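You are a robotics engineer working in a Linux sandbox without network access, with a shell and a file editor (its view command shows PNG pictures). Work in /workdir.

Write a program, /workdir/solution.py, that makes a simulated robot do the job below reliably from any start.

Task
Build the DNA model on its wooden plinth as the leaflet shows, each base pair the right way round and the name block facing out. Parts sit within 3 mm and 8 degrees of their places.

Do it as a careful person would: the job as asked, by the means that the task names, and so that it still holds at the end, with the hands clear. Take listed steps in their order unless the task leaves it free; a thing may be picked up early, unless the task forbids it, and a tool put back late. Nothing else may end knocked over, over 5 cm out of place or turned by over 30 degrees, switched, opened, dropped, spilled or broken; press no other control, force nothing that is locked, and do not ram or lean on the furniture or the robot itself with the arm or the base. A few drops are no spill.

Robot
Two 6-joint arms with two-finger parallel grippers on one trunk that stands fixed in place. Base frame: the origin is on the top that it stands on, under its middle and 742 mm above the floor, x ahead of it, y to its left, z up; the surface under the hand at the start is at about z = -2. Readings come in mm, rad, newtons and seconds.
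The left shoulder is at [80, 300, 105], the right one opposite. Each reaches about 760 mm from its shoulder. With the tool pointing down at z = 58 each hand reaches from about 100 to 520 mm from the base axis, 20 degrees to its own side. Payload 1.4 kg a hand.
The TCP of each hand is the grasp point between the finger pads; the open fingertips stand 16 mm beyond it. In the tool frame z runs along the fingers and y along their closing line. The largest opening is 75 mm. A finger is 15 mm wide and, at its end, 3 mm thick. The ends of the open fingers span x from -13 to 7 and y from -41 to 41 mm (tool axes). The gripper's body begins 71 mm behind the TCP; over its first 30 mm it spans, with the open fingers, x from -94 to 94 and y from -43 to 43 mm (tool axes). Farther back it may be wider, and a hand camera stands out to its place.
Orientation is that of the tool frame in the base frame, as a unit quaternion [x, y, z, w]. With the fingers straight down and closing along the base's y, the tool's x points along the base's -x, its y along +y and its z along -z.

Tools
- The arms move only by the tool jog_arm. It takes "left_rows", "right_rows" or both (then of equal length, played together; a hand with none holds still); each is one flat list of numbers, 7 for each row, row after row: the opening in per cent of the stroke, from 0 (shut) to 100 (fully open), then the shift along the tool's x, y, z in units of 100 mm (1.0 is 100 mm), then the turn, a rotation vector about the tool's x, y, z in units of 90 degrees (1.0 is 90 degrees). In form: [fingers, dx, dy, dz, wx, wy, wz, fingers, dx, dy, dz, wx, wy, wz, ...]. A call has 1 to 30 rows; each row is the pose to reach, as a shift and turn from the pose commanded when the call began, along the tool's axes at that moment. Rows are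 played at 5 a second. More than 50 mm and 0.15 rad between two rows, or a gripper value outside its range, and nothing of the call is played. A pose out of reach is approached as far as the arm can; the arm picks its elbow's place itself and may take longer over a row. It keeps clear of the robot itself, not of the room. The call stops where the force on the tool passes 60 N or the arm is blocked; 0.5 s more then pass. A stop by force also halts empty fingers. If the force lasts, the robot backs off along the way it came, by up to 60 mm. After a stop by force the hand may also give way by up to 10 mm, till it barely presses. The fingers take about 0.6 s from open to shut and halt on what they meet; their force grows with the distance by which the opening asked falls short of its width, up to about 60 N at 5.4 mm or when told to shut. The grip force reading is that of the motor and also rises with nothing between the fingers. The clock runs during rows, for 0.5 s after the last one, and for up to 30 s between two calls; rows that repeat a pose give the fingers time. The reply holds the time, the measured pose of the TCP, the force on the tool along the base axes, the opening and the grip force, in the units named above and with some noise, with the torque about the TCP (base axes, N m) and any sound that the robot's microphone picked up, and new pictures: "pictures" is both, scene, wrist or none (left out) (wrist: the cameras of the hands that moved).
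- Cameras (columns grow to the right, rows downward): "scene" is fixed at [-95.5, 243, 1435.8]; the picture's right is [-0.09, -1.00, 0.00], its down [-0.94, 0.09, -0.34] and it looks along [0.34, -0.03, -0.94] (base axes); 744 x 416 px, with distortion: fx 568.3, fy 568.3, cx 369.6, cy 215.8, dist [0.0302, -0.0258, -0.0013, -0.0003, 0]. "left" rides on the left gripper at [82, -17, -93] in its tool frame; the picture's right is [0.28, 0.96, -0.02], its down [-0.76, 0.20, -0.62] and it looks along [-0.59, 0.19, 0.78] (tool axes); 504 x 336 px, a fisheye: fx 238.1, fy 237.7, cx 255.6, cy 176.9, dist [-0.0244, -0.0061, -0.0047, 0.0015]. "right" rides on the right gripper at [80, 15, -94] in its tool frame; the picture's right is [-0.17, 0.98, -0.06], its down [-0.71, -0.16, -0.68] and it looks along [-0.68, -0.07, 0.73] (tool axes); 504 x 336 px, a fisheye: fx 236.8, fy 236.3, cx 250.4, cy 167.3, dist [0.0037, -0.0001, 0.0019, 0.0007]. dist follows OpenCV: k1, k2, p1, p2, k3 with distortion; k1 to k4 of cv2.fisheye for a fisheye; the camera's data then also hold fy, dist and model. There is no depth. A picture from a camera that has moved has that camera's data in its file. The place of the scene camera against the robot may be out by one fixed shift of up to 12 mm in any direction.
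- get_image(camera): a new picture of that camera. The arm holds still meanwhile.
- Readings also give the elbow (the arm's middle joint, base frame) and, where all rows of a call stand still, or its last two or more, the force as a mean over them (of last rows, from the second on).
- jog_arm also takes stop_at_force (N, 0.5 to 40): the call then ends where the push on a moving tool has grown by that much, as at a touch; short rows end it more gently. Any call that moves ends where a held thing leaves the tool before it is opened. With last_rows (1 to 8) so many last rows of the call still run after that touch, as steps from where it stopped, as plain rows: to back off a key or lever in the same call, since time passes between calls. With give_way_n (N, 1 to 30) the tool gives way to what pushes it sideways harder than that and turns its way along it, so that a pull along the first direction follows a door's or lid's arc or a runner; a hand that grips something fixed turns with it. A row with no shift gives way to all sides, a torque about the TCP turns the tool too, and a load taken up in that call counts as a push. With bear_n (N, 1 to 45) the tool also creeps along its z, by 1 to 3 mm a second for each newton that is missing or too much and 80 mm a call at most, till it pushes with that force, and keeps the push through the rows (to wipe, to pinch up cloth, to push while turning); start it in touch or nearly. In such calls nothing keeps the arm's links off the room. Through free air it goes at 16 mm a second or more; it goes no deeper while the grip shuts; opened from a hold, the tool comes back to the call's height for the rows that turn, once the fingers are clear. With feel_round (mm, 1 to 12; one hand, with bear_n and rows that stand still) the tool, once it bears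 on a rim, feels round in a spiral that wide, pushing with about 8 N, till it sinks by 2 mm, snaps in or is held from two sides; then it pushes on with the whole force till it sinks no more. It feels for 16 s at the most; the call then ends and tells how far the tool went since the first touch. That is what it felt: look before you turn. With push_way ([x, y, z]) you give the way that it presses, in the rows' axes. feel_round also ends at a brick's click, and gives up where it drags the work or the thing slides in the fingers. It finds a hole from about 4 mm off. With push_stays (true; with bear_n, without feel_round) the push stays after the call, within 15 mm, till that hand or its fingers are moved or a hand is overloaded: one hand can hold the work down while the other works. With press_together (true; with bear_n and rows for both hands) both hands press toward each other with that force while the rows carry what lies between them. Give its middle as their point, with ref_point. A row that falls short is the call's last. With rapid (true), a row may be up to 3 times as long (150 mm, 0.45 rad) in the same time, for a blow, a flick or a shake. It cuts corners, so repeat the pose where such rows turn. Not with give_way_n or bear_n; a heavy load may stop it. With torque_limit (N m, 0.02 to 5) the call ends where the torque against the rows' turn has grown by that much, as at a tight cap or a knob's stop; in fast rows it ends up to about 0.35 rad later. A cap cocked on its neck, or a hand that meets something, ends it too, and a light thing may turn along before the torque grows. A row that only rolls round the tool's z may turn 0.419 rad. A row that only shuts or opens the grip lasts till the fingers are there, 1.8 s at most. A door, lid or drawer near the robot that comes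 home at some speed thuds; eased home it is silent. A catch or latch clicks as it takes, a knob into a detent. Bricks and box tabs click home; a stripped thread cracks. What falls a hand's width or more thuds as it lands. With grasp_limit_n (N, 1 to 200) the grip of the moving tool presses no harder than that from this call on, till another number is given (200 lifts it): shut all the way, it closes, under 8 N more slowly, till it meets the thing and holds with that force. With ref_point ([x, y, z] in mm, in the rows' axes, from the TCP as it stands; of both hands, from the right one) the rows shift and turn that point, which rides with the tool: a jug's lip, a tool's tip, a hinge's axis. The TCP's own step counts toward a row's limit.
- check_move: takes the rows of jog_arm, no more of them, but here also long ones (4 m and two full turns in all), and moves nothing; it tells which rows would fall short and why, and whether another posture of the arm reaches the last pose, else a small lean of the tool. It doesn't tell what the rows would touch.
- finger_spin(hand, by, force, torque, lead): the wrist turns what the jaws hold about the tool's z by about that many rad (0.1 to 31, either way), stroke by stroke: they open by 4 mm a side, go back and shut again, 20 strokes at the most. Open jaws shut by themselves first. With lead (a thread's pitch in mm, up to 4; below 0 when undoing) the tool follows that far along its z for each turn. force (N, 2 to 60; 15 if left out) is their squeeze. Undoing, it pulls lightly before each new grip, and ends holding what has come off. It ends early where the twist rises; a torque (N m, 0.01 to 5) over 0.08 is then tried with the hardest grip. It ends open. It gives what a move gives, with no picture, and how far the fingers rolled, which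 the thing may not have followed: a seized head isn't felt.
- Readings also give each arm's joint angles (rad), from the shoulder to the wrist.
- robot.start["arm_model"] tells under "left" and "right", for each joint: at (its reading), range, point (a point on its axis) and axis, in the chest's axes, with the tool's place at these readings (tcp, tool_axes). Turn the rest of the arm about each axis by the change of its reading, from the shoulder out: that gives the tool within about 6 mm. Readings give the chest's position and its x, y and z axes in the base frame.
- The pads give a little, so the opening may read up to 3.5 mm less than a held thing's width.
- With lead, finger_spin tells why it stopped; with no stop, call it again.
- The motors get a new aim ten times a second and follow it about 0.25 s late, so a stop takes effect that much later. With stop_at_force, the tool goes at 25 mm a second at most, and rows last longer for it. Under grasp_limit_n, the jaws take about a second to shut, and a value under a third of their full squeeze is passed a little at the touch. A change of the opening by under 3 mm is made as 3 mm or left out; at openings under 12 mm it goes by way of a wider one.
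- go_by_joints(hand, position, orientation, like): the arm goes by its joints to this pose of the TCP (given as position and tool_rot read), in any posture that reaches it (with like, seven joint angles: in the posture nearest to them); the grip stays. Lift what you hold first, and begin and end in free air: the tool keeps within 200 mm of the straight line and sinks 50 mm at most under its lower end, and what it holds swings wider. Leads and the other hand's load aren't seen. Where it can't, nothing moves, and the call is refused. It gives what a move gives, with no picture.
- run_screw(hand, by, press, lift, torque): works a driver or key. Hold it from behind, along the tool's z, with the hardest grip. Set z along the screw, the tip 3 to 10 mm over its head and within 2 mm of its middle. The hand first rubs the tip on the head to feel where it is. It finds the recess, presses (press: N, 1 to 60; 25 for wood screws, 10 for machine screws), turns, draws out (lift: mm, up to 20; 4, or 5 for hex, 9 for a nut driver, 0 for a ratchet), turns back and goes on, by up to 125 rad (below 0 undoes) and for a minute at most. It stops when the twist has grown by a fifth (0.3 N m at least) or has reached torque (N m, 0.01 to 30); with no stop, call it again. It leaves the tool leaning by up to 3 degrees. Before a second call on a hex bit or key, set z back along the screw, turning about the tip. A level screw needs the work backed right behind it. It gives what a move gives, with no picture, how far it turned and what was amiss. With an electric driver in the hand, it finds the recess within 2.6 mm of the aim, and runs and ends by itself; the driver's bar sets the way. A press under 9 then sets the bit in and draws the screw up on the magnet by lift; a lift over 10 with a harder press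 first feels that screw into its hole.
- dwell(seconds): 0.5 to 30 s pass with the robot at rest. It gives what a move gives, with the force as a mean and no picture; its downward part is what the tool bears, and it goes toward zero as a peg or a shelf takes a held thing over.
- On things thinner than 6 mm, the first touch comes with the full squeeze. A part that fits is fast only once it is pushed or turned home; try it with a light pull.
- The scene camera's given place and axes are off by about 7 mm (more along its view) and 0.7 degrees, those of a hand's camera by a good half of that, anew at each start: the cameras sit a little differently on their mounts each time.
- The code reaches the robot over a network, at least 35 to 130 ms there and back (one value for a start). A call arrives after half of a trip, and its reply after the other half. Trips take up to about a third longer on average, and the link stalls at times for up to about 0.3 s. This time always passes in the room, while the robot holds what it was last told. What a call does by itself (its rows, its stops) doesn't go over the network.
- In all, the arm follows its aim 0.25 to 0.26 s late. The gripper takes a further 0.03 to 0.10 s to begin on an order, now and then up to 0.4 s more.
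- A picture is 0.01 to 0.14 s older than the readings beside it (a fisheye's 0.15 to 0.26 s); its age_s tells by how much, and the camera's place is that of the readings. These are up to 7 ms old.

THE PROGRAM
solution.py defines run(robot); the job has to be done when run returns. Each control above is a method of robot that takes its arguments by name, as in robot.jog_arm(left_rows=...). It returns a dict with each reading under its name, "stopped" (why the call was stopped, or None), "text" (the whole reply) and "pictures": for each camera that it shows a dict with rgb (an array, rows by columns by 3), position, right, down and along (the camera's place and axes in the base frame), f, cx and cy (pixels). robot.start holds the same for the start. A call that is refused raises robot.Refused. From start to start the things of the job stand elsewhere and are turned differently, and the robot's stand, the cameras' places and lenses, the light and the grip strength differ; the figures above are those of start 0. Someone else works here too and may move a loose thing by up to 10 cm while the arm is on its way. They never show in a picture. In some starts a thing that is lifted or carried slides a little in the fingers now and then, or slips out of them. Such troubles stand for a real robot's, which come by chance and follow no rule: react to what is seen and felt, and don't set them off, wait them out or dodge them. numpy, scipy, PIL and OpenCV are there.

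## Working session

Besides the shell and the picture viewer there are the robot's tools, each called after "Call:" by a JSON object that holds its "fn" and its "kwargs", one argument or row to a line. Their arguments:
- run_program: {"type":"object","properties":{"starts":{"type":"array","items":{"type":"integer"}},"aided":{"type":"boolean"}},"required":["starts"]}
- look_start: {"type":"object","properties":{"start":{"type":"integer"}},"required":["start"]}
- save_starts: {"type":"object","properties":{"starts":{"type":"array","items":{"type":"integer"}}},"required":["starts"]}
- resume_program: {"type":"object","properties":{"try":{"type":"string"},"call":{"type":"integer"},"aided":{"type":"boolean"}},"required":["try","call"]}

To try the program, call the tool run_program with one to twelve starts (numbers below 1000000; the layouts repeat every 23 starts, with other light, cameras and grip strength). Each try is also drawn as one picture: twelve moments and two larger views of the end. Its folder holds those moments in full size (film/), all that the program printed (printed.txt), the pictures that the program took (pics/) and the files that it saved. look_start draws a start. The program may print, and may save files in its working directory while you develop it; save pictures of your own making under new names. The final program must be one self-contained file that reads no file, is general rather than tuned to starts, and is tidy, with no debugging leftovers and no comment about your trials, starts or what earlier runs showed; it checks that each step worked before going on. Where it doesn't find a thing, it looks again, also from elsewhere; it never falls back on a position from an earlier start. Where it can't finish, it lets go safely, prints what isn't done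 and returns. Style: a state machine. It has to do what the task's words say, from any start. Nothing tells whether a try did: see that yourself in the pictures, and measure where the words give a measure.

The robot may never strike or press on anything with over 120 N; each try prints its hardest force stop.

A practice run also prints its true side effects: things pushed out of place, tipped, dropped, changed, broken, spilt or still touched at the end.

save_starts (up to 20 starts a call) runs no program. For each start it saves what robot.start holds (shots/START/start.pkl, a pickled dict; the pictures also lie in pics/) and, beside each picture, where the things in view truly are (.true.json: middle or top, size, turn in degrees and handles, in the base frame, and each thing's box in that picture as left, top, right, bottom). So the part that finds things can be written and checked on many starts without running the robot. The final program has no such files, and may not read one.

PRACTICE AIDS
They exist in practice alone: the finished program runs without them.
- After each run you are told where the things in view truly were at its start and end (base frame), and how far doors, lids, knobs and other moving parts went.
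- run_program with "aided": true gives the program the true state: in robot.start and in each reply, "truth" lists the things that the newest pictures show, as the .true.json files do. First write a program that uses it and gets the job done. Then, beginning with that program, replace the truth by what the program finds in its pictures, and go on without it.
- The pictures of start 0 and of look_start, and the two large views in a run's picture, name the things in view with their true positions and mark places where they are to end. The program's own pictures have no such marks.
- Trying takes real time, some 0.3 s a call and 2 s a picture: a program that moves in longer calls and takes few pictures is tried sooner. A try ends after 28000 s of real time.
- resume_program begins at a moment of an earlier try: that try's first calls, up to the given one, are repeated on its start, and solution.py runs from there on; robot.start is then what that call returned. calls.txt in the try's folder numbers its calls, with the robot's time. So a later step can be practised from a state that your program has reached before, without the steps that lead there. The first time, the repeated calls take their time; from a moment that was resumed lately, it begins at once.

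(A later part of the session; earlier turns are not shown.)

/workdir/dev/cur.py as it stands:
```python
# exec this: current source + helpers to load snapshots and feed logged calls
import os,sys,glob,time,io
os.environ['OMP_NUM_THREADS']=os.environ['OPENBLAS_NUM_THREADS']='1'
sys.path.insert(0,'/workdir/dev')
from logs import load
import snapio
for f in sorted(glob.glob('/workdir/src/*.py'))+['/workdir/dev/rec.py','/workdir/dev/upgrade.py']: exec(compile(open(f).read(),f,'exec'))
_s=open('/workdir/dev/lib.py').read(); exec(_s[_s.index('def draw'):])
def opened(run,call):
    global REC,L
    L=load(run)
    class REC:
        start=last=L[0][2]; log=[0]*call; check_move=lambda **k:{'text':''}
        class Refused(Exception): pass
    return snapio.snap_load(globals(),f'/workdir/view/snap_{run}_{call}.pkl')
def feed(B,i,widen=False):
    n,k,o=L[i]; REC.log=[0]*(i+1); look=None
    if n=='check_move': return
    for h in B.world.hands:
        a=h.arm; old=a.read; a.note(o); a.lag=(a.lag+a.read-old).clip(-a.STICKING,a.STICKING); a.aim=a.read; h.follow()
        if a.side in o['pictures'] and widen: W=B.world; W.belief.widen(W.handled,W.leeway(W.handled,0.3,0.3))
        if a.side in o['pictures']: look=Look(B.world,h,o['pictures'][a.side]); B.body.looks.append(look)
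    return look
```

```bash
cd /workdir && cat src/i_look.py
```

```text
# ---------------------------------------------------------------------------
# Bringing the belief up to date with a picture
# ---------------------------------------------------------------------------


class Look:
    """Fits what is known to one picture, finds what is new in it and drops what has gone."""

    FARTHEST = 520.0

    def __init__(self, world, hand, data):
        self.world, self.hand, self.belief = world, hand, world.belief
        self.picture = Picture(data)
        hand.white = self.picture.balance(hand.camera.pose(), hand.white)
        self.masks = colour_masks(self.picture.rgb)
        self.fits, self.misfits = {}, {}
        for finger in hand.fingers:
            if finger.sightings < 8 and hand.arm.gap > 30:
                self.track(finger)
        if world.handled in world.loose(CAP) and world.handled.parent is world.table:
            if world.is_astray(world.handled) or not world.handled.top_known:
                self.follow_cap(world.handled)
            if not world.handled.top_known:
                self.find_lie(world.handled)
        self.track_parts(3.0)
        if self.is_bewildered():
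            self.belief.loosen(hand.jaws, 5 * hand.WOBBLE)
            self.track_parts(12.0)
        self.discover(PLINTH)
        if world.sought:
            self.discount_known_colours()
        for kind in KINDS[1:]:
            self.discover(kind)
        self.track_parts(8.0)
        for part in [part for part in self.misfits if part in world.parts and self.is_gone(part)]:
            world.lose(part)
        for part in world.parts:
            if part in self.fits and part.parent is world.table and part.kind in PAIRS and not part.top_known:
                self.find_top(part)
        self.read, self.seen_scene = hand.arm.read, self.scene()[1]

    def camera(self):
        """Where the picture was taken from, by all that is known now."""
        return self.hand.chain(self.read)[0] @ self.hand.camera.local

    def sample(self, places, grounds=(TABLE,)):
        """How well each of a grid of places is seen against one of these grounds, and its colour."""
        materials = self.picture.materials(self.seen_scene, 4)
        free = sum(cv2.erode(np.float32(materials == ground), np.ones((3, 3), np.uint8)) for ground in grounds)
        seen = apply(inverse(self.camera()), places).astype(np.float32)
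        pixels = self.picture.pixels(seen).astype(np.float32)
        weight = cv2.remap(free, pixels / 4 - 0.5, None, cv2.INTER_NEAREST)
        return weight * np.minimum(1.0, 400 / np.linalg.norm(seen, axis=-1)) ** 2, self.picture.sample(pixels)

    def size_of(self, body):
        return 1.0 if body in self.hand.fingers else self.world.size

    def scene(self):
        """The bodies that may show, and their entries for tracing."""
        back = inverse(self.hand.camera.pose())
        bodies = self.hand.fingers + self.world.parts
        return bodies, [(body.shape, back @ body.pose(), self.size_of(body)) for body in bodies]

    def expect(self, body, size, local=np.eye(4)):
        """The pose in the camera at which a model of that size covers the body, and its Jacobian."""
        place = body.pose() @ local
        T = inverse(self.hand.camera.pose()) @ place
        jacobian = adjoint(inverse(place)) @ (body.jacobian() - self.hand.camera.jacobian())
        if body not in self.hand.fingers:
            T[:3, 3] *= size / self.world.size
            jacobian[:3] *= size / self.world.size
            jacobian[:3, self.world.scale.slot[0]] = -T[:3, 3] @ T[:3, :3] / self.world.size
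        return T, jacobian

    def doubt(self, body, local=np.eye(4)):
        T, jacobian = self.expect(body, self.size_of(body), local)
        return T, jacobian @ self.belief.covariance @ jacobian.T

    def blur(self, T, covariance):
        """By how many pixels a body's expected place in the picture may be off."""
        sight = unit(T[:3, 3] @ T[:3, :3])
        across = np.trace(covariance[:3, :3]) - sight @ covariance[:3, :3] @ sight
        mm = np.sqrt(across / 2 + 600 * np.trace(covariance[3:, 3:]))
        return mm * self.picture.focal[0] / np.linalg.norm(T[:3, 3])

    def take(self, body, fit):
        self.belief.absorb(lambda: self.expect(body, fit.size), fit.pose, fit.information, fit.pull)
        self.fits[body] = fit
        body.sightings += 1

    def track(self, body):
        T, covariance = self.doubt(body)
        bodies, scene = self.scene()
        setting = self.picture, scene, bodies.index(body), self.hand.camera.pose()[2, :3]
        fit = Fit(*setting, covariance, hunt=self.blur(T, covariance) > 2.0)
        pale, held = body.shape is BLOCK.shape, body is self.world.load_of(self.hand)
        # The held block hardly shows against its frame, whose edges could pass for a slide in the fingers.
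        least, least_slid = (0.33, 0.72) if pale and held else (0.45, 0.45) if pale or held else (0.58, 0.58)
        if body is self.world.handled:
            leeway = self.world.leeway(body, 3, 5)
            slid = Fit(*setting, covariance + leeway, hunt=True)
            if slid.quality > max(fit.quality + 0.08, least_slid):
                DEBUG("slid", body.kind.name, fit.quality, slid.quality, to_twist(inverse(T) @ slid.pose))
                self.belief.widen(body, leeway)
                fit, covariance = slid, covariance + leeway
        drift = to_twist(inverse(T) @ fit.pose)
        if fit.quality >= least and drift @ np.linalg.solve(covariance, drift) < 40:
            self.take(body, fit)
        else:
            self.misfits[body] = fit

    def track_parts(self, most_blur):
        eye = self.hand.camera.pose()[:3, 3]
        for part in sorted(self.world.parts, key=lambda p: np.linalg.norm(p.pose()[:3, 3] - eye)):
            T, covariance = self.doubt(part)
            if (part not in self.fits and part.parent is not self.world.other(self.hand).jaws
                    and np.linalg.norm(T[:3, 3]) < self.FARTHEST
                    and self.picture.inside(self.picture.pixels(T[:3, 3]), -20)
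                    and (part is self.world.handled or self.blur(T, covariance) < most_blur)):
                self.track(part)

    def evidence(self, part):
        """How much of the picture speaks for the part being where it is believed, less what speaks against."""
        fit = self.fits.get(part) or self.misfits.get(part)
        return (fit.quality - 0.45) * fit.count if fit else 0.0

    def is_bewildered(self):
        """Whether so little fits that it is the hand which is not where it is believed to be."""
        fitting, unfitting = (sum(fit.count for body, fit in fits.items() if body.parent is not self.hand.jaws)
                              for fits in (self.fits, self.misfits))
        return unfitting > 100 + 2 * fitting

    def backdrop(self, kind=None):
        """The scene's entries that can be relied on while looking for a part of this kind."""
        def is_sure(body):
            if kind is PLINTH and body.parent is self.world.plinth:
                body = body.parent
            return body in self.fits or body.parent is not self.world.table

        return [entry for body, entry in zip(*self.scene()) if is_sure(body)]

    def shown(self, part, points):
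        """The pixels of points of a part, and whether the part should show there."""
        bodies, scene = self.scene()
        seen = apply(scene[bodies.index(part)][1], points * self.world.size)
        pixels = self.picture.pixels(seen)
        return pixels, self.picture.inside(pixels) & (trace(scene, unit(seen))[1] == bodies.index(part))

    def is_gone(self, part):
        """Whether bare table shows where a loose part should be."""
        if part in self.fits or part.parent is not self.world.table or part.kind is PLINTH:
            return False
        if part.kind is BLOCK:
            return self.misfits[part].count > 110 and self.misfits[part].quality < 0.3
        pixels, shown = self.shown(part, part.shape.spots)
        column, row = pixels[shown].round().astype(int).T
        return shown.mean() > 0.5 and self.masks[TABLE][row, column].mean() > 0.65

    def find_top(self, pair):
        """Tells a pair's top, where that shows plainly, by the white letter on its shorter base."""
        eye = apply(inverse(pair.pose()), self.hand.camera.pose()[:3, 3])
        patch = np.mgrid[-33:-20, -6:7, 0:1].reshape(3, -1).T + UP * PAIR_HEIGHT * (eye[2] > 0)
        pixels, shown = self.shown(pair, patch)
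        contrast = self.picture.sample(pixels[None])[0, :, 0 if pair.kind is PAIR_GC else 2].std()
        lettered, blank = contrast > 0.12, contrast < 0.06 and np.linalg.norm(eye) < 340
        if shown.all() and abs(unit(eye)[2]) > 0.45 and (lettered or blank):
            pair.top_known = True
            if lettered != (eye[2] > 0):
                DEBUG("face down", contrast, eye)
                self.world.turn_over(pair, turn(x=np.pi))

    def follow_cap(self, cap):
        """Keeps up with a cap that may be rolling, by the nearest black patch."""
        eye, middle = self.hand.camera.pose()[:3, 3], apply(cap.pose(), UP * CAP_MIDDLE)
        rolls = [eye + ray * (middle - eye)[2] / ray[2] - middle for _, ray in self.patches(CAP, self.world.floor)]
        roll = min(rolls, key=np.linalg.norm, default=np.zeros(3))
        if 4 < np.linalg.norm(roll) < 90:
            cap.put(self.world.table, shift(*roll) @ cap.local, spread(2, 2))

    def find_lie(self, cap):
        """Lays the cap the way that matches its outlines best; one outline alone also fits its mirror image."""
        world, camera, scene, fits = self.world, self.hand.camera.pose(), self.backdrop(), []
        anchor = UP * CAP_MIDDLE * world.size
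        ray = unit(apply(cap.pose(), anchor) - camera[:3, 3])
        for level in (world.floor, world.floor + PLINTH_TOP * world.size):
            for guess in self.resting(CAP, CAP_LIES, anchor, ray, level):
                axes = adjoint(inverse(guess) @ shift(*apply(guess, anchor)))
                fits.append(Fit(self.picture, scene + [(CAP.shape, inverse(camera) @ guess, world.size)], len(scene),
                                camera[2, :3], axes * spread((4, 4, 1), (2, 2, 8)) ** 2 @ axes.T, hunt=True))
        cap.outlines.append([max(fit.merit(), 0.0) for fit in fits])
        cap.top_known = len(cap.outlines) % 3 == 0
        best = fits[np.sum(cap.outlines, axis=0).argmax()]
        DEBUG("lie", fits.index(best), best.quality, np.round(cap.outlines[-1]).astype(int).tolist())
        local = inverse(world.table.pose()) @ camera @ best.pose
        if best.merit() > 0 and best is fits[0]:
            cap.put(world.table, shift(*local[:2, 3]), spread((2, 2, 0.1), 0.1))
        elif best.merit() > 0:
            cap.put(world.table, local, spread(2, 2))

    def discount_known_colours(self):
        """Makes a colour count for little wherever a known body would show it."""
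        painted = PAINT[self.picture.materials(self.backdrop(), 3)].astype(np.float32)
        for material, mask in colour_masks(cv2.resize(painted, tuple(self.picture.size))).items():
            if material != TABLE:
                known = cv2.dilate(mask.astype(np.uint8), np.ones((5, 5), np.uint8))
                self.masks[material] = self.masks[material] * (1 - 0.7 * known)

    def agreement(self, shape, places, swell=1.0):
        """For each pose, the share of the shape's spots that the picture shows in their colour."""
        spots = (shape.spots + (swell - 1) * (shape.spots - shape.spots.mean(0))) * self.world.size
        pixels = self.picture.pixels(apply(inverse(self.hand.camera.pose()) @ places, spots))
        column, row = pixels.round().astype(int).clip(0, self.picture.size - 1).transpose(2, 0, 1)
        framed = self.picture.inside(pixels, 0)
        shares = [np.where(framed, self.masks[material][row, column], 0.3)[:, shape.spot_materials == material].mean(1)
                  for material in np.unique(shape.spot_materials)]
        return np.mean(shares, axis=0)

    def patches(self, kind, level):
        """For each patch of colour that no known body explains: which point of a part it would be, and its ray."""
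        for material, anchor, least_area, most_area in kind.patches:
            mask = cv2.morphologyEx(self.masks[material].astype(np.uint8), cv2.MORPH_OPEN,
                                    np.ones((3, 3), np.uint8))
            _, numbers, stats, middles = cv2.connectedComponentsWithStats(mask)
            for number in 1 + np.argsort(-stats[1:, cv2.CC_STAT_AREA]):
                camera, size = self.hand.camera.pose(), self.world.size
                ray = camera[:3, :3] @ self.picture.rays(middles[number])
                far = (level + anchor[2] * size - camera[2, 3]) / ray[2]
                area = stats[number, cv2.CC_STAT_AREA] * (far / self.picture.focal[0]) ** 2
                place = (camera[:3, 3] + far * ray)[:2]
                borne = level < self.world.floor + PLINTH_TOP or np.linalg.norm(place - self.world.peak()[:2]) < 90
                if not (0 < far < self.FARTHEST and ray[2] < -0.3 and least_area < area < most_area
                        and borne and self.world.is_open([place])[0]):
                    continue
                pixels = np.argwhere(numbers == number)[:, ::-1]
                behind = trace(self.backdrop(kind), self.picture.rays(pixels[::1 + len(pixels) // 40]))[3]
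                explained = np.isin(behind, (material, FINGER)) if self.may_be_astray(kind) else behind != TABLE
                if explained.mean() <= 0.4:
                    yield np.multiply(anchor, size), ray

    def may_be_astray(self, kind):
        return kind in self.world.sought and kind is not PLINTH

    def resting(self, kind, turns, anchor, ray, levels):
        """The poses of a part that is turned so, rests on these levels and has its anchor on the ray."""
        eye, beads = self.hand.camera.pose()[:3, 3], kind.shape.beads(6) * self.world.size
        heights = levels - (turns[:, 2] @ (beads[:, :3] - anchor).T - beads[:, 3]).min(1)
        return poses(turns, eye + np.outer((heights - eye[2]) / ray[2], ray) - turns @ anchor)

    def fit_standing(self, kind, anchor, ray):
        options = self.resting(kind, about(2, np.arange(0, 360, 4) * DEG), anchor, ray, self.world.floor)
        shares = self.agreement(kind.shape, options)
        if shares.max() <= 0.4:
            return None
        guess = options[sum(np.roll(shares, k) for k in range(-2, 3)).argmax()]
        return self.fit_plinth(guess) if kind is PLINTH else self.fit_new(kind, guess, 3, 0.1 if kind is CAP else 4)

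    def fit_tumbled(self, kind, anchor, ray, level):
        """Tries a part in all attitudes: first its colours, for each roll about its length, then its edges."""
        chance, guesses = np.random.default_rng(0), []
        for roll in np.arange(-45, 91 if kind in PAIRS else 271, 45) * DEG:
            tries = chance.normal((0, 0, roll, 0), (9, 0.45, 0.2, 14), (1500, 4))
            for reach in (1.0, 0.6, 0.3, 0.0):
                turns = about(2, tries[:, 0]) @ about(1, tries[:, 1]) @ about(0, tries[:, 2])
                options = self.resting(kind, turns, anchor, ray, level + np.abs(tries[:, 3]))
                options[:, :3, 3] += chance.normal(0, 1.5, (len(tries), 3))
                shares = self.agreement(kind.shape, options) - 0.4 * self.agreement(kind.shape, options, 1.3)
                tries = np.repeat(tries[np.argsort(-shares)[:12]], 25, axis=0)
                tries += reach * chance.normal(0, (0.06, 0.12, 0.15, 5), tries.shape)
            guesses.append((shares.max(), options[shares.argmax()]))
        guesses = sorted(guesses, key=lambda guess: -guess[0])[:4]
        return max((self.fit_freely(kind, guess) for share, guess in guesses if share > 0.35),
                   key=Fit.merit, default=None)

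    def fit_freely(self, kind, guess):
        camera, scene, fits = self.hand.camera.pose(), self.backdrop(kind), []
        T = inverse(camera) @ guess
        for leeway in (1.0, 0.5):
            sight = np.r_[unit(T[:3, 3] @ T[:3, :3]), 0, 0, 0]
            loose = leeway ** 2 * (np.diag(spread(2, (12, 5, 5)) ** 2) + np.outer(sight, sight) * 8 ** 2)
            fits.append(Fit(self.picture, scene + [(kind.shape, T, self.world.size)], len(scene),
                            camera[2, :3], loose, hunt=True))
            T = fits[-1].pose
        return max(fits, key=Fit.merit)

    def fit_new(self, kind, guess, mm, degrees):
        T, covariance = self.doubt(self.world.table, inverse(self.world.table.pose()) @ guess)
        sight = unit(T[:3, 3] @ T[:3, :3])
        loose = np.diag(spread((mm, mm, 0.3), (0.2, 0.2, degrees)) ** 2)
        loose[3:5, 3:5] += covariance[3:5, 3:5]
        loose[:3, :3] += np.outer(sight, sight) * covariance[2, 2] / sight[2] ** 2
        riders = [part for part in self.world.parts if kind is PLINTH and part.parent is self.world.plinth]
        scene = self.backdrop(kind) + [(part.shape, T @ part.local, self.world.size) for part in riders]
        return Fit(self.picture, scene + [(kind.shape, T, self.world.size)], len(scene),
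                   self.hand.camera.pose()[2, :3], loose, hunt=True)

    def fit_plinth(self, guess):
        """Finds the square slab, then its quarter turn; None where the picture does not tell that."""
        for leeway in ((14, 8), (1, 1)):
            fits = [self.fit_new(PLINTH, guess @ turn(z=k * np.pi / 2), *leeway) for k in range(4)]
            slab = self.hand.camera.pose() @ max(fits, key=lambda fit: fit.quality).pose
            guess = shift(*slab[:3, 3]) @ turn(z=yaw_of(slab))
        fits = [fit for fit in fits if fit.merit() > max(map(Fit.merit, fits)) - 20]
        if self.world.plinth:
            believed = self.doubt(self.world.plinth)[0]
            return min(fits, key=lambda fit: abs(yaw_of(inverse(believed) @ fit.pose)))
        return fits[0] if len(fits) == 1 else None

    def discover(self, kind):
        """Finds parts that stand on the table; one that is missed may also lie tumbled, even on the model."""
        floor, top = self.world.floor, self.world.peak()[2] - RISE
        for level in (floor, top) if self.may_be_astray(kind) and top > floor else (floor,):
            for anchor, ray in self.patches(kind, level):
                fit = self.fit_standing(kind, anchor, ray)
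                if fit and (fit.quality < 0.8 or fit.count < (120 if kind is PLINTH else 20)):
                    fit = None
                tumbled = self.may_be_astray(kind) and self.fit_tumbled(kind, anchor, ray, level)
                if tumbled and tumbled.count > 50 and tumbled.quality > (fit.quality + 0.06 if fit else 0.75):
                    self.admit(kind, tumbled, astray=True)
                elif fit:
                    self.admit(kind, fit)

    def admit(self, kind, fit, astray=False):
        """Takes a fit for the known part that it matches, or else for a new one."""
        options = []
        for part in self.world.loose(kind):
            T, jacobian = self.expect(part, fit.size)
            yaw = yaw_of(inverse(T) @ fit.pose)
            turned = fit.turned(wrap(yaw, kind.symmetry) - yaw)
            drift = to_twist(inverse(T) @ turned.pose)
            covariance = jacobian @ self.belief.covariance @ jacobian.T + turned.covariance
            options.append((drift @ np.linalg.solve(covariance, drift), np.linalg.norm(drift[:3]),
                            part, turned))
        if options and min(options, key=lambda o: o[0])[0] < 40:
            _, _, part, turned = min(options, key=lambda o: o[0])
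            if part not in self.fits:
                self.take(part, turned)
            return
        for _, distance, part, _ in options:
            if distance < 25:
                if part in self.fits:
                    return
                if kind is not PLINTH:
                    self.world.lose(part)
        self.take(self.world.add(kind, self.hand.camera.pose() @ fit.pose, astray), fit)
        if kind is PLINTH:
            # One view, maybe of a corner only, is too little to build on.
            self.belief.loosen(self.world.plinth, NUDGED)
```

```bash
cd /workdir && cat src/m_skills.py; grep -n "handled" src/*.py | grep -v n_machine
```

```text
# ---------------------------------------------------------------------------
# Moving and looking
# ---------------------------------------------------------------------------


class Setback(Exception):
    """A step did not work out; the state machine decides how to go on."""


def straight(A, B, step):
    """Poses from A to B, at most step mm or half as many degrees apart."""
    twist = to_twist(inverse(A) @ B)
    count = int(max(np.linalg.norm(twist[:3]), 2 * np.linalg.norm(twist[3:]) / DEG) / step) + 1
    return [A @ from_twist(twist * k / count) for k in range(1, count + 1)]


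class Body:
    """The robot's two arms and eyes, working on the shared picture of the world."""

    def __init__(self, robot):
        self.world = World([Arm(robot, side) for side in ("left", "right")], robot.start)
        self.robot, self.hands, self.chance = robot, self.world.hands, np.random.default_rng(0)
        self.looks = [Look(self.world, hand, robot.start["pictures"][hand.arm.side]) for hand in self.hands]

    def sees(self, part):
        return part in self.looks[-1].fits

    def perform(self, scripts, look=False):
        rest = 1 if look else 0
        reply = play(self.robot, {hand.arm: script + script[-1:] * rest for hand, script in scripts.items()}, look)
        for hand in scripts:
            hand.follow()
        if reply["stopped"]:
            raise Setback("the arm was stopped: " + reply["stopped"])
        for hand in scripts if look else ():
            if self.world.handled:
                self.world.belief.widen(self.world.handled, self.world.leeway(self.world.handled, 0.3, 0.3))
            self.looks = self.looks[-15:] + [Look(self.world, hand, reply["pictures"][hand.arm.side])]

    def riders(self, hand, gap):
        beads, load = hand_beads(hand, gap, 12), self.world.load_of(hand)
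        if load:
            beads = np.vstack([beads, carried(load.local, load.shape.beads(12) * self.world.size)])
        return beads

    def set_out(self, hand, posture, opening=None, look=False, onward=()):
        """Goes to a posture if there is a clear way to it and on to further ones; tells whether it did."""
        arm = hand.arm
        if not arm.in_step:
            arm.get_in_step()
            hand.follow()
        opening = arm.opening if opening is None else opening
        goal = posture.clip(arm.kin.low + 0.03, arm.kin.high - 0.03)
        room, riders = Room(self.world, hand), self.riders(hand, max(opening, arm.gap))
        under_way, on_arrival = opening, []
        if opening > arm.opening + 1 and room.gaps(arm.read[None], riders, 12)[0, 0] < 11:
            under_way, on_arrival, riders = arm.opening, [(goal, opening)] * 3, self.riders(hand, arm.gap)
        hand.bound_for = hand.chain([goal, *onward][-1])[0]
        for margin in (18, 30, 45):
            way = Route(room, goal, riders, margin).find(self.chance)
            if way is None:
                break
            barred = arm.barred([*way, *onward], opening + 4)
            if not barred:
                stride = 28 if self.world.load_of(hand) else 38
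                self.perform({hand: [(each, under_way) for each in arm.paced(way, stride)] + on_arrival}, look)
                return True
            if barred == "goal":
                break
        return False

    def travel(self, hand, posture, opening=None, look=False):
        if not self.set_out(hand, posture, opening, look):
            raise Setback("there is no clear way for the %s arm" % hand.arm.side)

    def make_way_for(self, hand):
        """Sends every other hand to rest."""
        for other in self.hands:
            if other is not hand and np.abs(other.arm.aim - other.rest).max() > 0.05:
                self.travel(other, other.rest)

    def glide(self, hand, targets, grip, step, look=False, touching=False):
        """Takes a gripped frame straight through poses, making up for each joint's dead travel.

        In free air the way starts where the hand is. In touch it starts where the hand was bound
        for, so that the push does not build up from call to call.
        """
        arm = hand.arm
        start = hand.bound_for if touching else hand.jaws.pose()
        way = [start @ inverse(grip)]
        for target in targets:
            way += straight(way[-1], target, step)
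        dead = (arm.STICKING - hand.linkage.values[6:12]).clip(0)
        stray = (0.0 if touching else 0.5) * (arm.aim - arm.lag - arm.read)
        at, aim, heading, script = hand.posture_for(start)[0], arm.aim, arm.lag / arm.STICKING, []
        for posture in hand.reach(np.array(way[1:]), grip)[0]:
            change = posture - at
            moving = (np.abs(change) > 8e-4) | (change * heading > 0.6 * np.abs(change))
            aim = aim + moving * (change - stray + (np.sign(change) - heading) * dead)
            at, heading, stray = at + moving * change, np.where(moving, np.sign(change), heading), stray * ~moving
            script.append((aim.clip(arm.kin.low + 0.01, arm.kin.high - 0.01), arm.opening))
        hand.bound_for = hand.chain(at)[0]
        self.perform({hand: script}, look)

    def rise(self, hand, height, way=UP, look=False):
        tips = shift(z=14)
        self.glide(hand, [shift(*height * way) @ hand.jaws.pose() @ tips], inverse(tips), 8, look)

    def push(self, hand, forces):
        """Adds these downward forces, one for each row, to the hand's push. A stop takes the push off."""
        arm = hand.arm
        play(self.robot, {arm: [(arm.aim + arm.bearing_down(arm.read, force), arm.opening) for force in forces]})
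        if not arm.in_step:
            hand.troubles.append(hand.bound_for)
            arm.get_in_step()
        hand.follow()

    def set_jaws(self, hand, opening, look=False):
        self.perform({hand: [(hand.arm.aim, opening)] * 3}, look)

    def put_down_here(self, hand):
        """Lowers the load until it rests on whatever is under it, and lets go."""
        load, before = self.world.load_of(hand), np.inf
        while self.world.floor + 1 < load.pose()[2, 3] < before - 2:
            before = load.pose()[2, 3]
            self.rise(hand, -7)
        self.set_jaws(hand, hand.arm.gap + JAW_PLAY)
        self.world.lose(load)
        self.rise(hand, PICK_HOVER)

    def view_merits(self, hand, cameras, points, normals, distance):
        """For each camera pose and point: how squarely and closely the point would show."""
        picture = Picture(self.robot.start["pictures"][hand.arm.side])
        sight = points - cameras[:, None, :3, 3]
        seen, far = sight @ cameras[:, :3, :3], np.linalg.norm(sight, axis=2)
        back = inverse(hand.camera.local)
        fingers = [(FINGERS[side], back @ shift(y=side * FULL_GAP / 2), 1.0) for side in FINGERS]
        free = (picture.materials(fingers, 8) == TABLE).astype(np.float32)
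        free = cv2.erode(free, np.ones((7, 7), np.uint8), borderValue=0)
        shown = cv2.remap(free, picture.pixels(seen).astype(np.float32) / 8 - 0.5, None, cv2.INTER_LINEAR)
        squareness = (-1.3 * (sight * normals).sum(2) / far).clip(0, 1)
        # The helix hides a point whose line of sight passes nearer to its axis than the point lies.
        to_peak = self.world.peak() - points
        share = (sight * to_peak)[..., :2].sum(2) / (sight[..., :2] ** 2).sum(2)
        passing = to_peak - share.clip(-1, 0)[..., None] * sight
        shown *= (passing[..., 2] < 0) | (np.linalg.norm(passing[..., :2], axis=2)
                                          > np.minimum(np.linalg.norm(to_peak[:, :2], axis=1) - 20, 75))
        return shown * squareness * np.minimum(1.0, distance / far) ** 3

    def free_postures(self, hand, most_lean, most_sideways, count):
        """Postures, drawn at random, that hold the hand well clear of everything."""
        bearing, radius, z, lean, sideways, roll = self.chance.uniform(
            (-1.5, 130, 60, -0.2, -most_sideways, -1.6), (1.5, 540, 330, most_lean, most_sideways, 1.6),
            (count, 6)).T
        R = about(2, bearing) @ about(1, -lean) @ about(0, sideways) @ about(2, roll) @ DOWN[:3, :3]
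        p = np.c_[hand.arm.kin.base[:2] + np.c_[radius * np.cos(bearing), radius * np.sin(bearing)], z]
        postures, slack = hand.posture_for(poses(R, p))
        postures = postures[slack > 0.1]
        room = Room(self.world, hand, other_at_rest=True)
        return postures[(room.gaps(postures, hand_beads(hand, FULL_GAP, 40), 36) > (35, 18, 35)).all(1)]

    def view(self, points, normals, weights, distance):
        """Looks at points from where most of their weight shows; returns how well each did."""
        options = []
        for hand in self.hands:
            postures = self.free_postures(hand, 1.2, 0.5, 1500)
            merits = self.view_merits(hand, hand.chain(postures)[0] @ hand.camera.local, points, normals, distance)
            worth = merits @ weights / (20 + np.abs(postures - hand.arm.aim).sum(1))
            options += [(worth[k], hand, postures[k], merits[k]) for k in np.argsort(-worth)[:3]]
        for _, hand, posture, merits in sorted(options, key=lambda option: -option[0]):
            self.make_way_for(hand)
            if self.set_out(hand, posture, FULL_GAP, look=True):
                return merits
        raise Setback("there is no clear way to a place to look from")

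    def view_anew(self, part):
        """Looks at a part from an open side other than the last."""
        middle = self.world.middle_of(part)
        # Only a low view tells the cap's dome from its foot.
        slopes = (0.0, 0.2) if part.kind is CAP and not part.top_known else (0.5, 1.5)
        normals = np.vstack([about(2, np.arange(0, 360, 30) * DEG) @ unit(np.array([1, 0, up])) for up in slopes])
        others = [(each.shape, shift(*-middle) @ each.pose(), self.world.size)
                  for each in self.world.parts if each is not part]
        last = unit(self.looks[-1].camera()[:3, 3] - middle)
        weights = (trace(others, normals)[1] < 0) - 2 * (normals @ last).clip(0) ** 4
        self.view(np.tile(middle, (len(normals), 1)), normals, weights + 0.1, 200)

    def present(self, hand, part):
        """Turns the underside of a held part to the other hand's camera, low over the table."""
        viewer = self.world.other(hand)
        holds, views = self.free_postures(hand, 2.0, 1.4, 5000), self.free_postures(viewer, 1.5, 1.0, 2500)
        places = hand.chain(holds)[0] @ part.local
        low = (places[:, 2, 3] < 180) & (np.abs(places[:, 1, 3]) < 300) & self.world.is_table(places[:, :2, 3])
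        holds, places = holds[low], places[low]
        cameras = viewer.chain(views)[0] @ viewer.camera.local
        worth = self.view_merits(viewer, cameras, places[:, :3, 3], -0.7 * places[:, :3, 2], 150) ** 2
        worth /= 100 + places[:, 2, 3]
        for view, hold in zip(*np.unravel_index(np.argsort(-worth, axis=None)[:3000], worth.shape)):
            own = arm_beads(hand, holds[hold], self.riders(hand, hand.arm.gap))
            other = arm_beads(viewer, views[view], self.riders(viewer, FULL_GAP))
            if ((cdist(own[:, :3], other[:, :3]) - own[:, 3:] - other[:, 3]).min() > 45
                    and self.set_out(hand, holds[hold])):
                self.travel(viewer, views[view], FULL_GAP, look=True)
                return
        raise Setback("the hands cannot meet to look under the %s" % part.kind.name)


src/h_world.py:231:        self.parts, self.leaflet, self.handled = [], None, None
src/h_world.py:339:        if part is self.handled:
src/h_world.py:340:            self.handled = None
src/i_look.py:20:        if world.handled in world.loose(CAP) and world.handled.parent is world.table:
src/i_look.py:21:            if world.is_astray(world.handled) or not world.handled.top_known:
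src/i_look.py:22:                self.follow_cap(world.handled)
src/i_look.py:23:            if not world.handled.top_known:
src/i_look.py:24:                self.find_lie(world.handled)
src/i_look.py:99:        if body is self.world.handled:
src/i_look.py:119:                    and (part is self.world.handled or self.blur(T, covariance) < most_blur)):
src/m_skills.py:36:            if self.world.handled:
src/m_skills.py:37:                self.world.belief.widen(self.world.handled, self.world.leeway(self.world.handled, 0.3, 0.3))
```

```bash
cd /workdir && grep -n "" runs/035_start134/trace.txt | sed -n 1,110p | cut -c1-170; cat /tmp/r.py; grep -n "def leeway" -A14 src/h_world.py
```

```text
1:  [7] block guess [ 255.   -142.     -7.15] 0.00 7.50 
2:  [7] block guess [ 241.5  -146.5    -7.15] 0.00 1.15 
3:  [7] block guess [  81.   -692.5    -7.15] 0.00 0.51 
4:  [7] block guess [ 247.5  -160.     -7.15] 0.00 -1.43 
5:  [7] block guess [ 30.   191.    -7.15] 0.00 -0.75 
6:  [9] lettering 1.00 0.01 0.01 1.00 [ 16.3  154.83 144.35] 
7:  [11] lettering -1.00 1.08 0.27 1.00 [-57.3  -96.16 128.1 ] 
8:  [11] direct cost 3.90 ideal 0.63 
9:[11] t=37 MOVE left name block [ 255. -143.   -8.] -> name block w 16.7 lean 0
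10:  [15] approach [ 3.44 -2.09 33.67] F [ 0.8 -2.7  0.2] q 0.85/100 0.83/244
11:  [16] approach [-0.89 -0.33 -0.96] F [-0.2  0.8  0.2] q 0.89/95 0.76/141
12:  [21] slid name block 0.42 0.76 [-7.08 -0.19  5.95] [ 0.29 -4.25 -0.14] 
13:  [21] align [-7.03 -1.42 14.07] [ 0.   -4.27 -0.15] F [-0.3  0.2  0.7] q 0.76/88 0.95/562
14:  [22] align [-6.24 -0.16 10.9 ] [1.48 1.39 0.15] F [-1.1  1.9  3.1] q 0.65/87 0.93/555
15:  [23] align [-5.98  0.13 10.84] [0.39 1.88 0.18] F [-0.5  1.3  2.9] q 0.62/56 0.91/544
16:  [24] align [-5.92  0.03 10.55] [0.24 1.66 0.39] F [1.5 0.7 5.7] q 0.54/58 0.91/544
17:Setback: the name block does not come to hang over its seat
18:  [25] slid name block 0.53 0.81 [ 5.5   0.02 -1.06] [0.31 2.73 0.32] 
19:  [25] refuge [120.  80.] 0.00 0.00 
20:  [27] slid name block 0.64 0.77 [ 1.35  0.22 -4.99] [-0.57  1.39 -0.59] 
21:  [34] lettering -1.00 1.47 0.42 1.00 [ -31.28 -151.97   84.17] 
22:  [34] direct cost 3.05 ideal 1.02 
23:[34] t=90 MOVE left name block [119.  79.  -7.] -> name block w 16.7 lean -5
24:  [39] approach [-2.56 -0.32 33.48] F [-0.1  0.1 -0.9] q 0.87/88 -!
25:  [40] approach [ 0.75  0.77 -0.85] F [ 0.  -0.1  0.9] q 0.86/118 -!
26:  [46] align [-0.5  -0.84  9.15] [-0.03  0.19  0.4 ] F [ 0.2  0.1 -0.5] q 0.88/77 0.88/561
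27:  [47] align [-0.72 -0.52  7.89] [-0.09 -0.06 -0.11] F [ 0.9  1.1 -0.4] q 0.87/100 0.87/595
28:  [48] align [-0.91 -0.75  6.38] [0.07 0.25 0.07] F [-0.9 -0.5 -2. ] q 0.84/103 0.87/591
29:  [49] align [-0.6  -0.9   6.73] [-0.08  0.22 -0.13] F [-0.7 -0.2 -0.8] q 0.85/105 0.85/599
30:  [51] insert -3.00 [-0.24  0.09  2.1 ] [-0.44  0.04 -0.04] F [-0.6  0.6  5.2] q 0.55/55 0.82/603
31:  [53] slid name block 0.56 0.75 [-1.49  0.23  4.73] [-0.29  6.12 -0.49] 
32:  [53] insert -3.00 [-0.9   0.48  7.57] [-0.23  5.82 -0.43] F [-0.5  1.6  6.9] q 0.75/37 0.81/593
33:  [55] insert 2.51 [1.26 1.74 8.88] [ 0.67 -0.25 -0.41] F [-3.1  1.7  6.3] q 0.59/74 0.96/599
34:  [57] align [0.18 1.24 9.68] [ 0.56 -0.74  0.19] F [ 1.2 -0.2 -0.1] q 0.59/88 0.95/597
35:  [58] align [-0.06  1.29  8.32] [-0.05 -0.3   0.14] F [ 0.1  0.8 -0.6] q 0.76/79 0.94/587
36:  [59] align [0.25 1.19 8.34] [ 0.39 -0.16 -0.08] F [0.9 0.4 0.6] q 0.72/94 0.92/595
37:  [60] align [0.29 1.24 8.02] [ 0.29 -0.34 -0.12] F [-0.6  0.7  4.1] q 0.71/94 0.92/599
38:  [62] insert 0.28 [0.28 1.58 7.17] [ 0.6   0.1  -0.22] F [-0.8 -0.1  7.3] q 0.71/94 0.92/599
39:  [64] insert 0.58 [0.41 1.37 7.04] [ 0.44 -0.3  -0.45] F [ 0.3  0.6 11.2] q 0.71/77 0.91/592
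40:  [66] insert 0.43 [0.54 1.37 6.81] [ 0.33 -0.19 -0.12] F [-1.9  1.6 11. ] q 0.61/78 0.90/590
41:  [67] slid name block 0.66 0.81 [ 0.19 -0.73 -2.79] [-0.86 -2.35  0.42] 
42:  [68] align [-0.48  0.29  9.61] [ 0.02 -0.11 -0.22] F [ 0.7  0.1 -0.6] q 0.92/77 0.87/566
43:  [70] insert -2.56 [0.37 0.31 4.77] [ 0.72 -0.08 -0.46] F [-2.1  2.7 10.4] q 0.51/63 0.82/582
44:  [72] insert -2.30 [0.4  0.49 4.59] [ 0.45 -0.02 -0.1 ] F [-1.4  1.6  7.1] q 0.55/48 0.83/619
45:  [74] insert -2.09 [0.37 0.47 4.84] [ 0.42  0.04 -0.08] F [-0.9  2.   6.5] q 0.65/60 0.82/625
46:  [76] align [-0.27 -0.49  9.93] [-0.23 -0.03  0.28] F [-0.1  0.4  0.3] q 0.86/78 0.87/576
47:  [78] slid name block 0.65 0.92 [-0.2   0.49  0.79] [ 1.19  0.89 -0.07] 
48:  [78] insert -2.41 [0.43 1.09 5.48] [ 1.89  0.84 -0.4 ] F [-1.   2.9 11.1] q 0.92/76 0.81/588
49:  [79] slid name block 0.65 0.92 [ 0.85 -0.01 -0.74] [-0.02 -1.82 -0.08] 
50:  [80] insert -3.00 [1.38 1.16 3.58] [-0.04 -0.58 -0.64] F [-2.1  1.2  6.6] q 0.71/83 0.83/581
51:  [82] slid name block 0.52 0.89 [-0.13  0.06  1.98] [0.01 1.75 0.04] 
52:  [82] insert -3.00 [1.26 1.08 5.43] [ 0.42  1.4  -0.31] F [-1.9  1.   9.9] q 0.89/70 0.82/578
53:Setback: name block does not go home
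54:  [84] slid name block 0.65 0.81 [-1.43 -0.84 -3.32] [-0.75 -0.65  0.11] 
55:  [84] refuge [120.  80.] 0.00 0.00 
56:  [92] lettering -1.00 0.32 0.08 1.00 [146.02 -84.54 102.13] 
57:  [92] direct cost 5.80 ideal 3.87 
58:[92] t=225 MOVE left name block [120.  80.  -7.] -> name block w 16.7 lean 15
59:  [94] approach [ 2.05 -0.03 32.96] F [-0.3 -1.   0.2] q 0.68/85 -!
60:  [95] slid name block 0.73 0.83 [ 1.27 -0.87 -0.33] [-0.04 -0.01  0.18] 
61:  [95] approach [-0.48  0.58 -0.25] F [-0.5 -1.4  0.8] q 0.83/134 -!
62:  [101] align [-0.77 -1.06  8.54] [-0.48  0.22 -0.04] F [-0.2 -0.7 -0.3] q 0.74/73 0.93/601
63:  [102] align [-0.7  -0.35  7.75] [-0.14  0.15 -0.06] F [ 0.7 -0.2 -0.9] q 0.45/34 0.94/584
64:  [103] align [-1.   -0.35  6.83] [ 0.02  0.   -0.01] F [0.6 1.1 0.3] q 0.48/34 0.92/589
65:  [104] align [-0.95 -0.75  7.37] [-0.14 -0.07 -0.06] F [ 0.4  0.6 -0.6] q 0.81/62 0.93/598
66:  [106] insert -1.52 [-0.23  1.01  5.09] [ 0.05 -0.26 -0.08] F [-1.1  6.6  8.7] q 0.81/62 0.93/598
67:  [108] insert -3.00 [-0.67  0.01  2.38] [-0.1   0.2   0.04] F [-2.3  4.2  8.1] q 0.61/42 0.93/581
68:  [110] insert -3.00 [-0.73  0.07  2.46] [ 0.17  0.22 -0.21] F [-1.5  3.   5.5] q 0.59/42 0.92/576
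69:  [112] released [ 0.41  0.29 -0.03] [-0.01 -0.06 -0.49] [  0.41 -55.04] F [-0.3  1.  -1.4] q 0.97/79 0.92/708
70:  [112] direct cost 0.67 ideal 0.00 
71:[112] t=269 MOVE left rung [234. 366.  -6.] -> rung 1 w 16.7 lean 0
72:  [114] approach [ 0.48 -3.37 34.47] F [ 0.1 -0.9  0.5] q 0.99/323 -!
73:  [115] approach [-0.74  0.65  1.66] F [-0.2 -0.4  3.4] q 0.94/321 -!
74:  [120] align [-0.59 -0.5  11.14] [-0.08 -0.17  0.04] F [-0.6  0.2  0.4] q 0.92/291 0.94/497
75:  [122] insert -3.00 [-0.16  0.17  0.35] [-0.19  0.1  -0.06] F [ 0.3 -0.2  4. ] q 0.95/276 0.95/482
76:  [124] released [-0.21 -0.09  0.33] [0.03 0.04 0.07] [-0.23 -0.01] F [-1.1  0.3 -0.3] q 0.98/298 0.93/471
77:  [124] direct cost 2.08 ideal 1.47 
78:[124] t=294 MOVE left A-T pair [429. 230.  -7.] -> base pair 1 w 22.5 lean 0
79:  [126] approach [ 1.19  2.78 36.83] F [0.1 0.2 0.5] q 0.91/212 -!
80:  [127] approach [-0.45 -0.39  1.49] F [ 0.1 -0.3  2.4] q 0.76/197 -!
81:  [132] align [ 0.   -1.05 20.28] [ 0.09  0.05 -0.05] F [-0.3  0.  -0.2] q 0.91/156 0.91/89
82:  [133] align [ 0.04 -0.61 18.71] [-0.25  0.14 -0.24] F [-1.   0.4  0. ] q 0.89/158 0.92/89
83:  [135] insert 4.75 [-0.1   0.96  4.46] [-0.26 -0.08  0.31] F [-0.1 -0.3  0.6] q 0.89/158 0.92/89
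84:  [136] insert -2.54 [-0.33  0.29  0.38] [ 0.  -0.2  0.2] F [ 0.5 -0.6  3.9] q 0.98/129 0.83/122
85:  [138] released [-0.36 -0.27  0.38] [ 0.05 -0.17  0.26] [-0.53 -0.08] F [ 0.1 -0.3  0.1] q 0.94/162 0.94/147
86:  [138] direct cost 0.77 ideal 0.05 
87:[138] t=323 MOVE left rung [417. 339.  -6.] -> rung 2 w 10.4 lean 0
88:  [140] approach [ 0.57 -0.48 37.95] F [ 0.9 -0.2  0.9] q 0.89/260 -!
89:  [141] approach [-0.35  0.49  0.65] F [0.3 0.2 1.3] q 0.80/250 -!
90:  [146] align [-0.03 -0.05 10.69] [0.04 0.27 0.16] F [ 0.7  0.2 -0.7] q 0.77/190 0.79/88
91:  [148] insert -3.00 [-0.51 -0.14  0.28] [-0.07 -0.09 -0.15] F [ 0.2 -1.   4.3] q 0.80/190 0.88/85
92:  [150] released [-0.27 -0.19  0.11] [-0.03  0.18  0.08] [-0.22 -0.33] F [-0.7  0.2  0. ] q 0.84/236 0.92/82
93:[150] t=351 MOVE left G-C pair [270. 138.  -6.] -> [440. 360.] w 22.5 lean -5
94:  [152] approach [ 0.19  1.04 33.56] F [ 0.9 -0.2  0.4] q 0.97/191 0.68/517
95:  [153] approach [-1.42 -0.22  1.52] F [-0.8  0.4  5.9] q 0.93/198 0.60/435
96:  [160] direct cost 2.20 ideal 1.16 
97:[160] t=373 MOVE left A-T pair [245.  11.  -6.] -> base pair 2 w 22.6 lean 0
98:  [162] approach [ 1.91 -0.36 35.45] F [-0.4 -0.4  0.5] q 0.95/182 0.96/113
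99:  [163] approach [-0.99  0.3   1.54] F [0.6 0.9 3.6] q 0.86/194 0.98/36
100:  [168] align [ 0.07  0.24 19.61] [ 0.31 -0.2  -0.06] F [1.3 0.  0.4] q 0.83/152 0.73/86
101:  [170] insert 5.20 [ 0.93 -0.8   5.1 ] [-0.18  0.1   0.25] F [0.3 0.2 0.6] q 0.83/152 0.73/86
102:  [171] insert -1.90 [ 0.64 -0.96  0.  ] [-0.18  0.11  0.25] F [ 0.6 -0.7  2.1] q 0.83/152 0.73/86
103:  [172] insert -3.00 [ 0.44 -0.46  0.04] [-0.24  0.27  0.13] F [-0.3 -1.3  6.1] q 0.77/115 0.80/116
104:  [174] released [ 0.13 -0.27  0.21] [ 0.01  0.46 -0.27] [-0.32  0.34] F [-0.3  0.2 -0.3] q 0.86/136 0.82/151
105:  [174] direct cost 0.83 ideal 0.02 
106:[174] t=401 MOVE left rung [216. 460.  -6.] -> rung 3 w 10.4 lean 0
107:  [176] approach [ 2.58 -0.5  36.06] F [ 0.1 -0.7  1.3] q 0.91/253 -!
108:  [177] approach [-0.7   0.41  0.75] F [ 0.2 -0.3  2.9] q 0.93/248 -!
109:  [182] align [-0.52 -0.76 10.47] [ 0.27 -0.06 -0.34] F [ 0.1 -0.8 -0.1] q 0.82/184 0.81/94
110:  [184] insert -3.00 [0.08 0.38 0.25] [ 0.02  0.19 -0.02] F [ 1.3 -0.7  3.8] q 0.89/184 0.85/89
exec(open('dev/cur.py').read())
os.environ['CROP']='1'; ims=[]
for c0,calls,keep in ((20,range(20,26),(20,21,24,25)),(45,range(45,61),(49,51,53,60))):
    B=BUILDER=opened('035_start134',c0)
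    for i in calls:
        look=feed(B,i,True)
        if look and i in keep: ims.append(draw(look,2.2)[130:500,60:420])
sheet(ims,4)
275:    def leeway(self, part, mm, degrees):
276-        """The covariance of a slide of this size, in the ways that the part is free to go."""
277-        shifts, turns, rolling = np.ones(3), np.ones(3), np.zeros(6)
278-        if part.parent is self.table:
279-            shifts[2] = turns[:2] = 1.0 if self.is_astray(part) else 0.02
280-            if part.kind is CAP:
281-                rolling[:3] = 4 * mm * np.cross(part.local[:3, 2], UP)
282-        elif part.parent is not self.plinth:
283-            shifts[1] = turns[::2] = 0.2
284-        axes = adjoint(inverse(pose(part.local)))
285-        return axes @ (np.diag(spread(mm * shifts, degrees * turns) ** 2) + np.outer(rolling, rolling)) @ axes.T
286-
287-    def jolt(self, strength):
288-        """Allows for the plinth having slid, and the parts on it having shifted in their play."""
289-        self.belief.loosen(self.plinth, strength * spread((0.4, 0.4, 0), (0, 0, 0.3)))
```

```bash
cd /workdir && grep -h "slid name" runs/02[89]_*/trace.txt runs/03[0-5]_*/trace.txt -H | cut -c1-170 | head -40; ls -d runs/02[89]_* runs/03[0-5]_* | wc -l
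```

```text
runs/028_start100/trace.txt:  [37] slid name block 0.73 0.90 [-0.3  -0.99  0.44] [-1.07  0.17 -0.15] 
runs/028_start102/trace.txt:  [39] slid name block 0.41 0.91 [-0.75 -1.58  0.08] [-0.02  0.02 -0.11] 
runs/028_start106/trace.txt:  [24] slid name block 0.50 0.73 [ 0.76 -0.01  0.57] [ 0.01 -0.57 -0.2 ] 
runs/028_start91/trace.txt:  [21] slid name block 0.71 0.96 [-1.06 -0.26  0.62] [0.09 0.18 0.12] 
runs/028_start93/trace.txt:  [11] slid name block 0.54 0.62 [ 0.93 -0.75 -0.04] [-0.04 -0.01 -0.43] 
runs/028_start93/trace.txt:  [41] slid name block 0.68 0.83 [-2.49  0.77  3.56] [ 2.31  2.22 -0.7 ] 
runs/028_start93/trace.txt:  [45] slid name block 0.25 0.70 [ 1.23  3.54 -1.77] [ 5.09  0.1  -0.25] 
runs/028_start93/trace.txt:  [52] slid name block 0.50 0.82 [ 1.45 -1.85 -1.06] [-6.3  -2.05  0.12] 
runs/028_start94/trace.txt:  [15] slid name block 0.10 0.80 [ 0.79  7.59 -0.15] [ 0.01 -0.    1.33] 
runs/028_start94/trace.txt:  [16] slid name block 0.51 0.65 [ 2.66 -1.65  1.64] [-0.09 -0.09 -1.07] 
runs/028_start94/trace.txt:  [20] slid name block 0.60 0.97 [-4.69 -0.02  4.15] [ 0.39 -1.22  0.64] 
runs/028_start99/trace.txt:  [26] slid name block 0.55 0.70 [-1.86  0.43  0.02] [ 0.01 -0.    0.45] 
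runs/028_start99/trace.txt:  [40] slid name block 0.64 0.76 [ 0.07 -0.12 -0.43] [ 0.26 -5.21  0.15] 
runs/029_start104/trace.txt:  [14] slid name block 0.80 0.90 [ 0.26 -0.31 -0.13] [-0.08 -0.08 -0.17] 
runs/029_start104/trace.txt:  [28] slid name block 0.84 0.97 [-0.35 -0.17 -0.44] [-0.92  0.3   0.06] 
runs/029_start104/trace.txt:  [33] slid name block 0.79 0.96 [-0.17  0.13 -0.19] [ 0.85  0.5  -0.23] 
runs/029_start108/trace.txt:  [27] slid name block 0.85 0.94 [0.21 0.07 0.17] [ 0.38 -0.56 -0.2 ] 
runs/029_start108/trace.txt:  [32] slid name block 0.79 0.95 [-0.78  0.09 -0.2 ] [ 0.09 -0.26 -0.09] 
runs/029_start108/trace.txt:  [35] slid name block 0.65 0.80 [-2.77 -0.05 -1.91] [ 0.53  1.18 -0.83] 
runs/029_start108/trace.txt:  [39] slid name block 0.83 0.97 [ 3.64 -0.52  2.71] [-0.11 -2.34  0.01] 
runs/029_start109/trace.txt:  [24] slid name block 0.76 0.90 [ 1.83 -0.17  2.28] [-0.29 -0.87 -0.55] 
runs/029_start110/trace.txt:  [33] slid name block 0.84 0.93 [ 0.2  -0.12  0.94] [ 0.16  0.57 -0.08] 
runs/029_start112/trace.txt:  [13] slid name block 0.57 0.86 [ 0.23  1.19 -0.05] [-0.01  0.01  0.68] 
runs/029_start112/trace.txt:  [14] slid name block 0.72 0.85 [-0.33 -1.1  -0.19] [-0.03  0.11 -1.28] 
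runs/029_start112/trace.txt:  [22] slid name block 0.64 0.79 [-6.99 -0.28 -2.28] [-0.43 -3.19  1.03] 
runs/029_start115/trace.txt:  [13] slid name block 0.75 0.85 [2.49 0.94 2.13] [-0.15 -0.42  0.06] 
runs/029_start116/trace.txt:  [15] slid name block 0.65 0.77 [ 2.02  3.41 -0.43] [ 0.19 -0.16 -2.14] 
runs/029_start116/trace.txt:  [25] slid name block 0.67 0.82 [-0.33 -0.28 -0.08] [-0.01 -0.04 -0.03] 
runs/030_start117/trace.txt:  [15] slid name block 0.46 0.87 [0.49 7.96 0.44] [-0.   -0.02  0.94] 
runs/030_start117/trace.txt:  [17] slid name block 0.76 0.86 [ 2.04 -0.15  0.04] [-0.01  0.01 -0.27] 
runs/030_start117/trace.txt:  [22] slid name block 0.89 0.97 [-0.77  0.39  1.76] [-0.26 -1.72  0.46] 
runs/030_start117/trace.txt:  [24] slid name block 0.82 0.95 [-0.3  -0.23 -0.98] [ 0.04  1.38 -0.1 ] 
runs/030_start118/trace.txt:  [19] slid name block 0.30 0.74 [ -5.91 -10.23   0.51] [-0.25  0.13 -0.12] 
runs/030_start118/trace.txt:  [20] slid name block 0.23 0.71 [1.33 3.25 0.42] [-0.02  0.02  1.27] 
runs/030_start118/trace.txt:  [21] slid name block 0.65 0.87 [ 2.81 -1.31 -0.01] [-0.   -0.03 -1.24] 
runs/030_start120/trace.txt:  [25] slid name block 0.81 0.92 [-0.77  0.37  0.03] [0.07 0.62 0.01] 
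runs/035_start133/trace.txt:  [15] slid name block 0.74 0.93 [ 2.61  0.27 -0.19] [-0.05 -0.01  0.  ] 
runs/035_start134/trace.txt:  [21] slid name block 0.42 0.76 [-7.08 -0.19  5.95] [ 0.29 -4.25 -0.14] 
runs/035_start134/trace.txt:  [25] slid name block 0.53 0.81 [ 5.5   0.02 -1.06] [0.31 2.73 0.32] 
runs/035_start134/trace.txt:  [27] slid name block 0.64 0.77 [ 1.35  0.22 -4.99] [-0.57  1.39 -0.59] 
70
```

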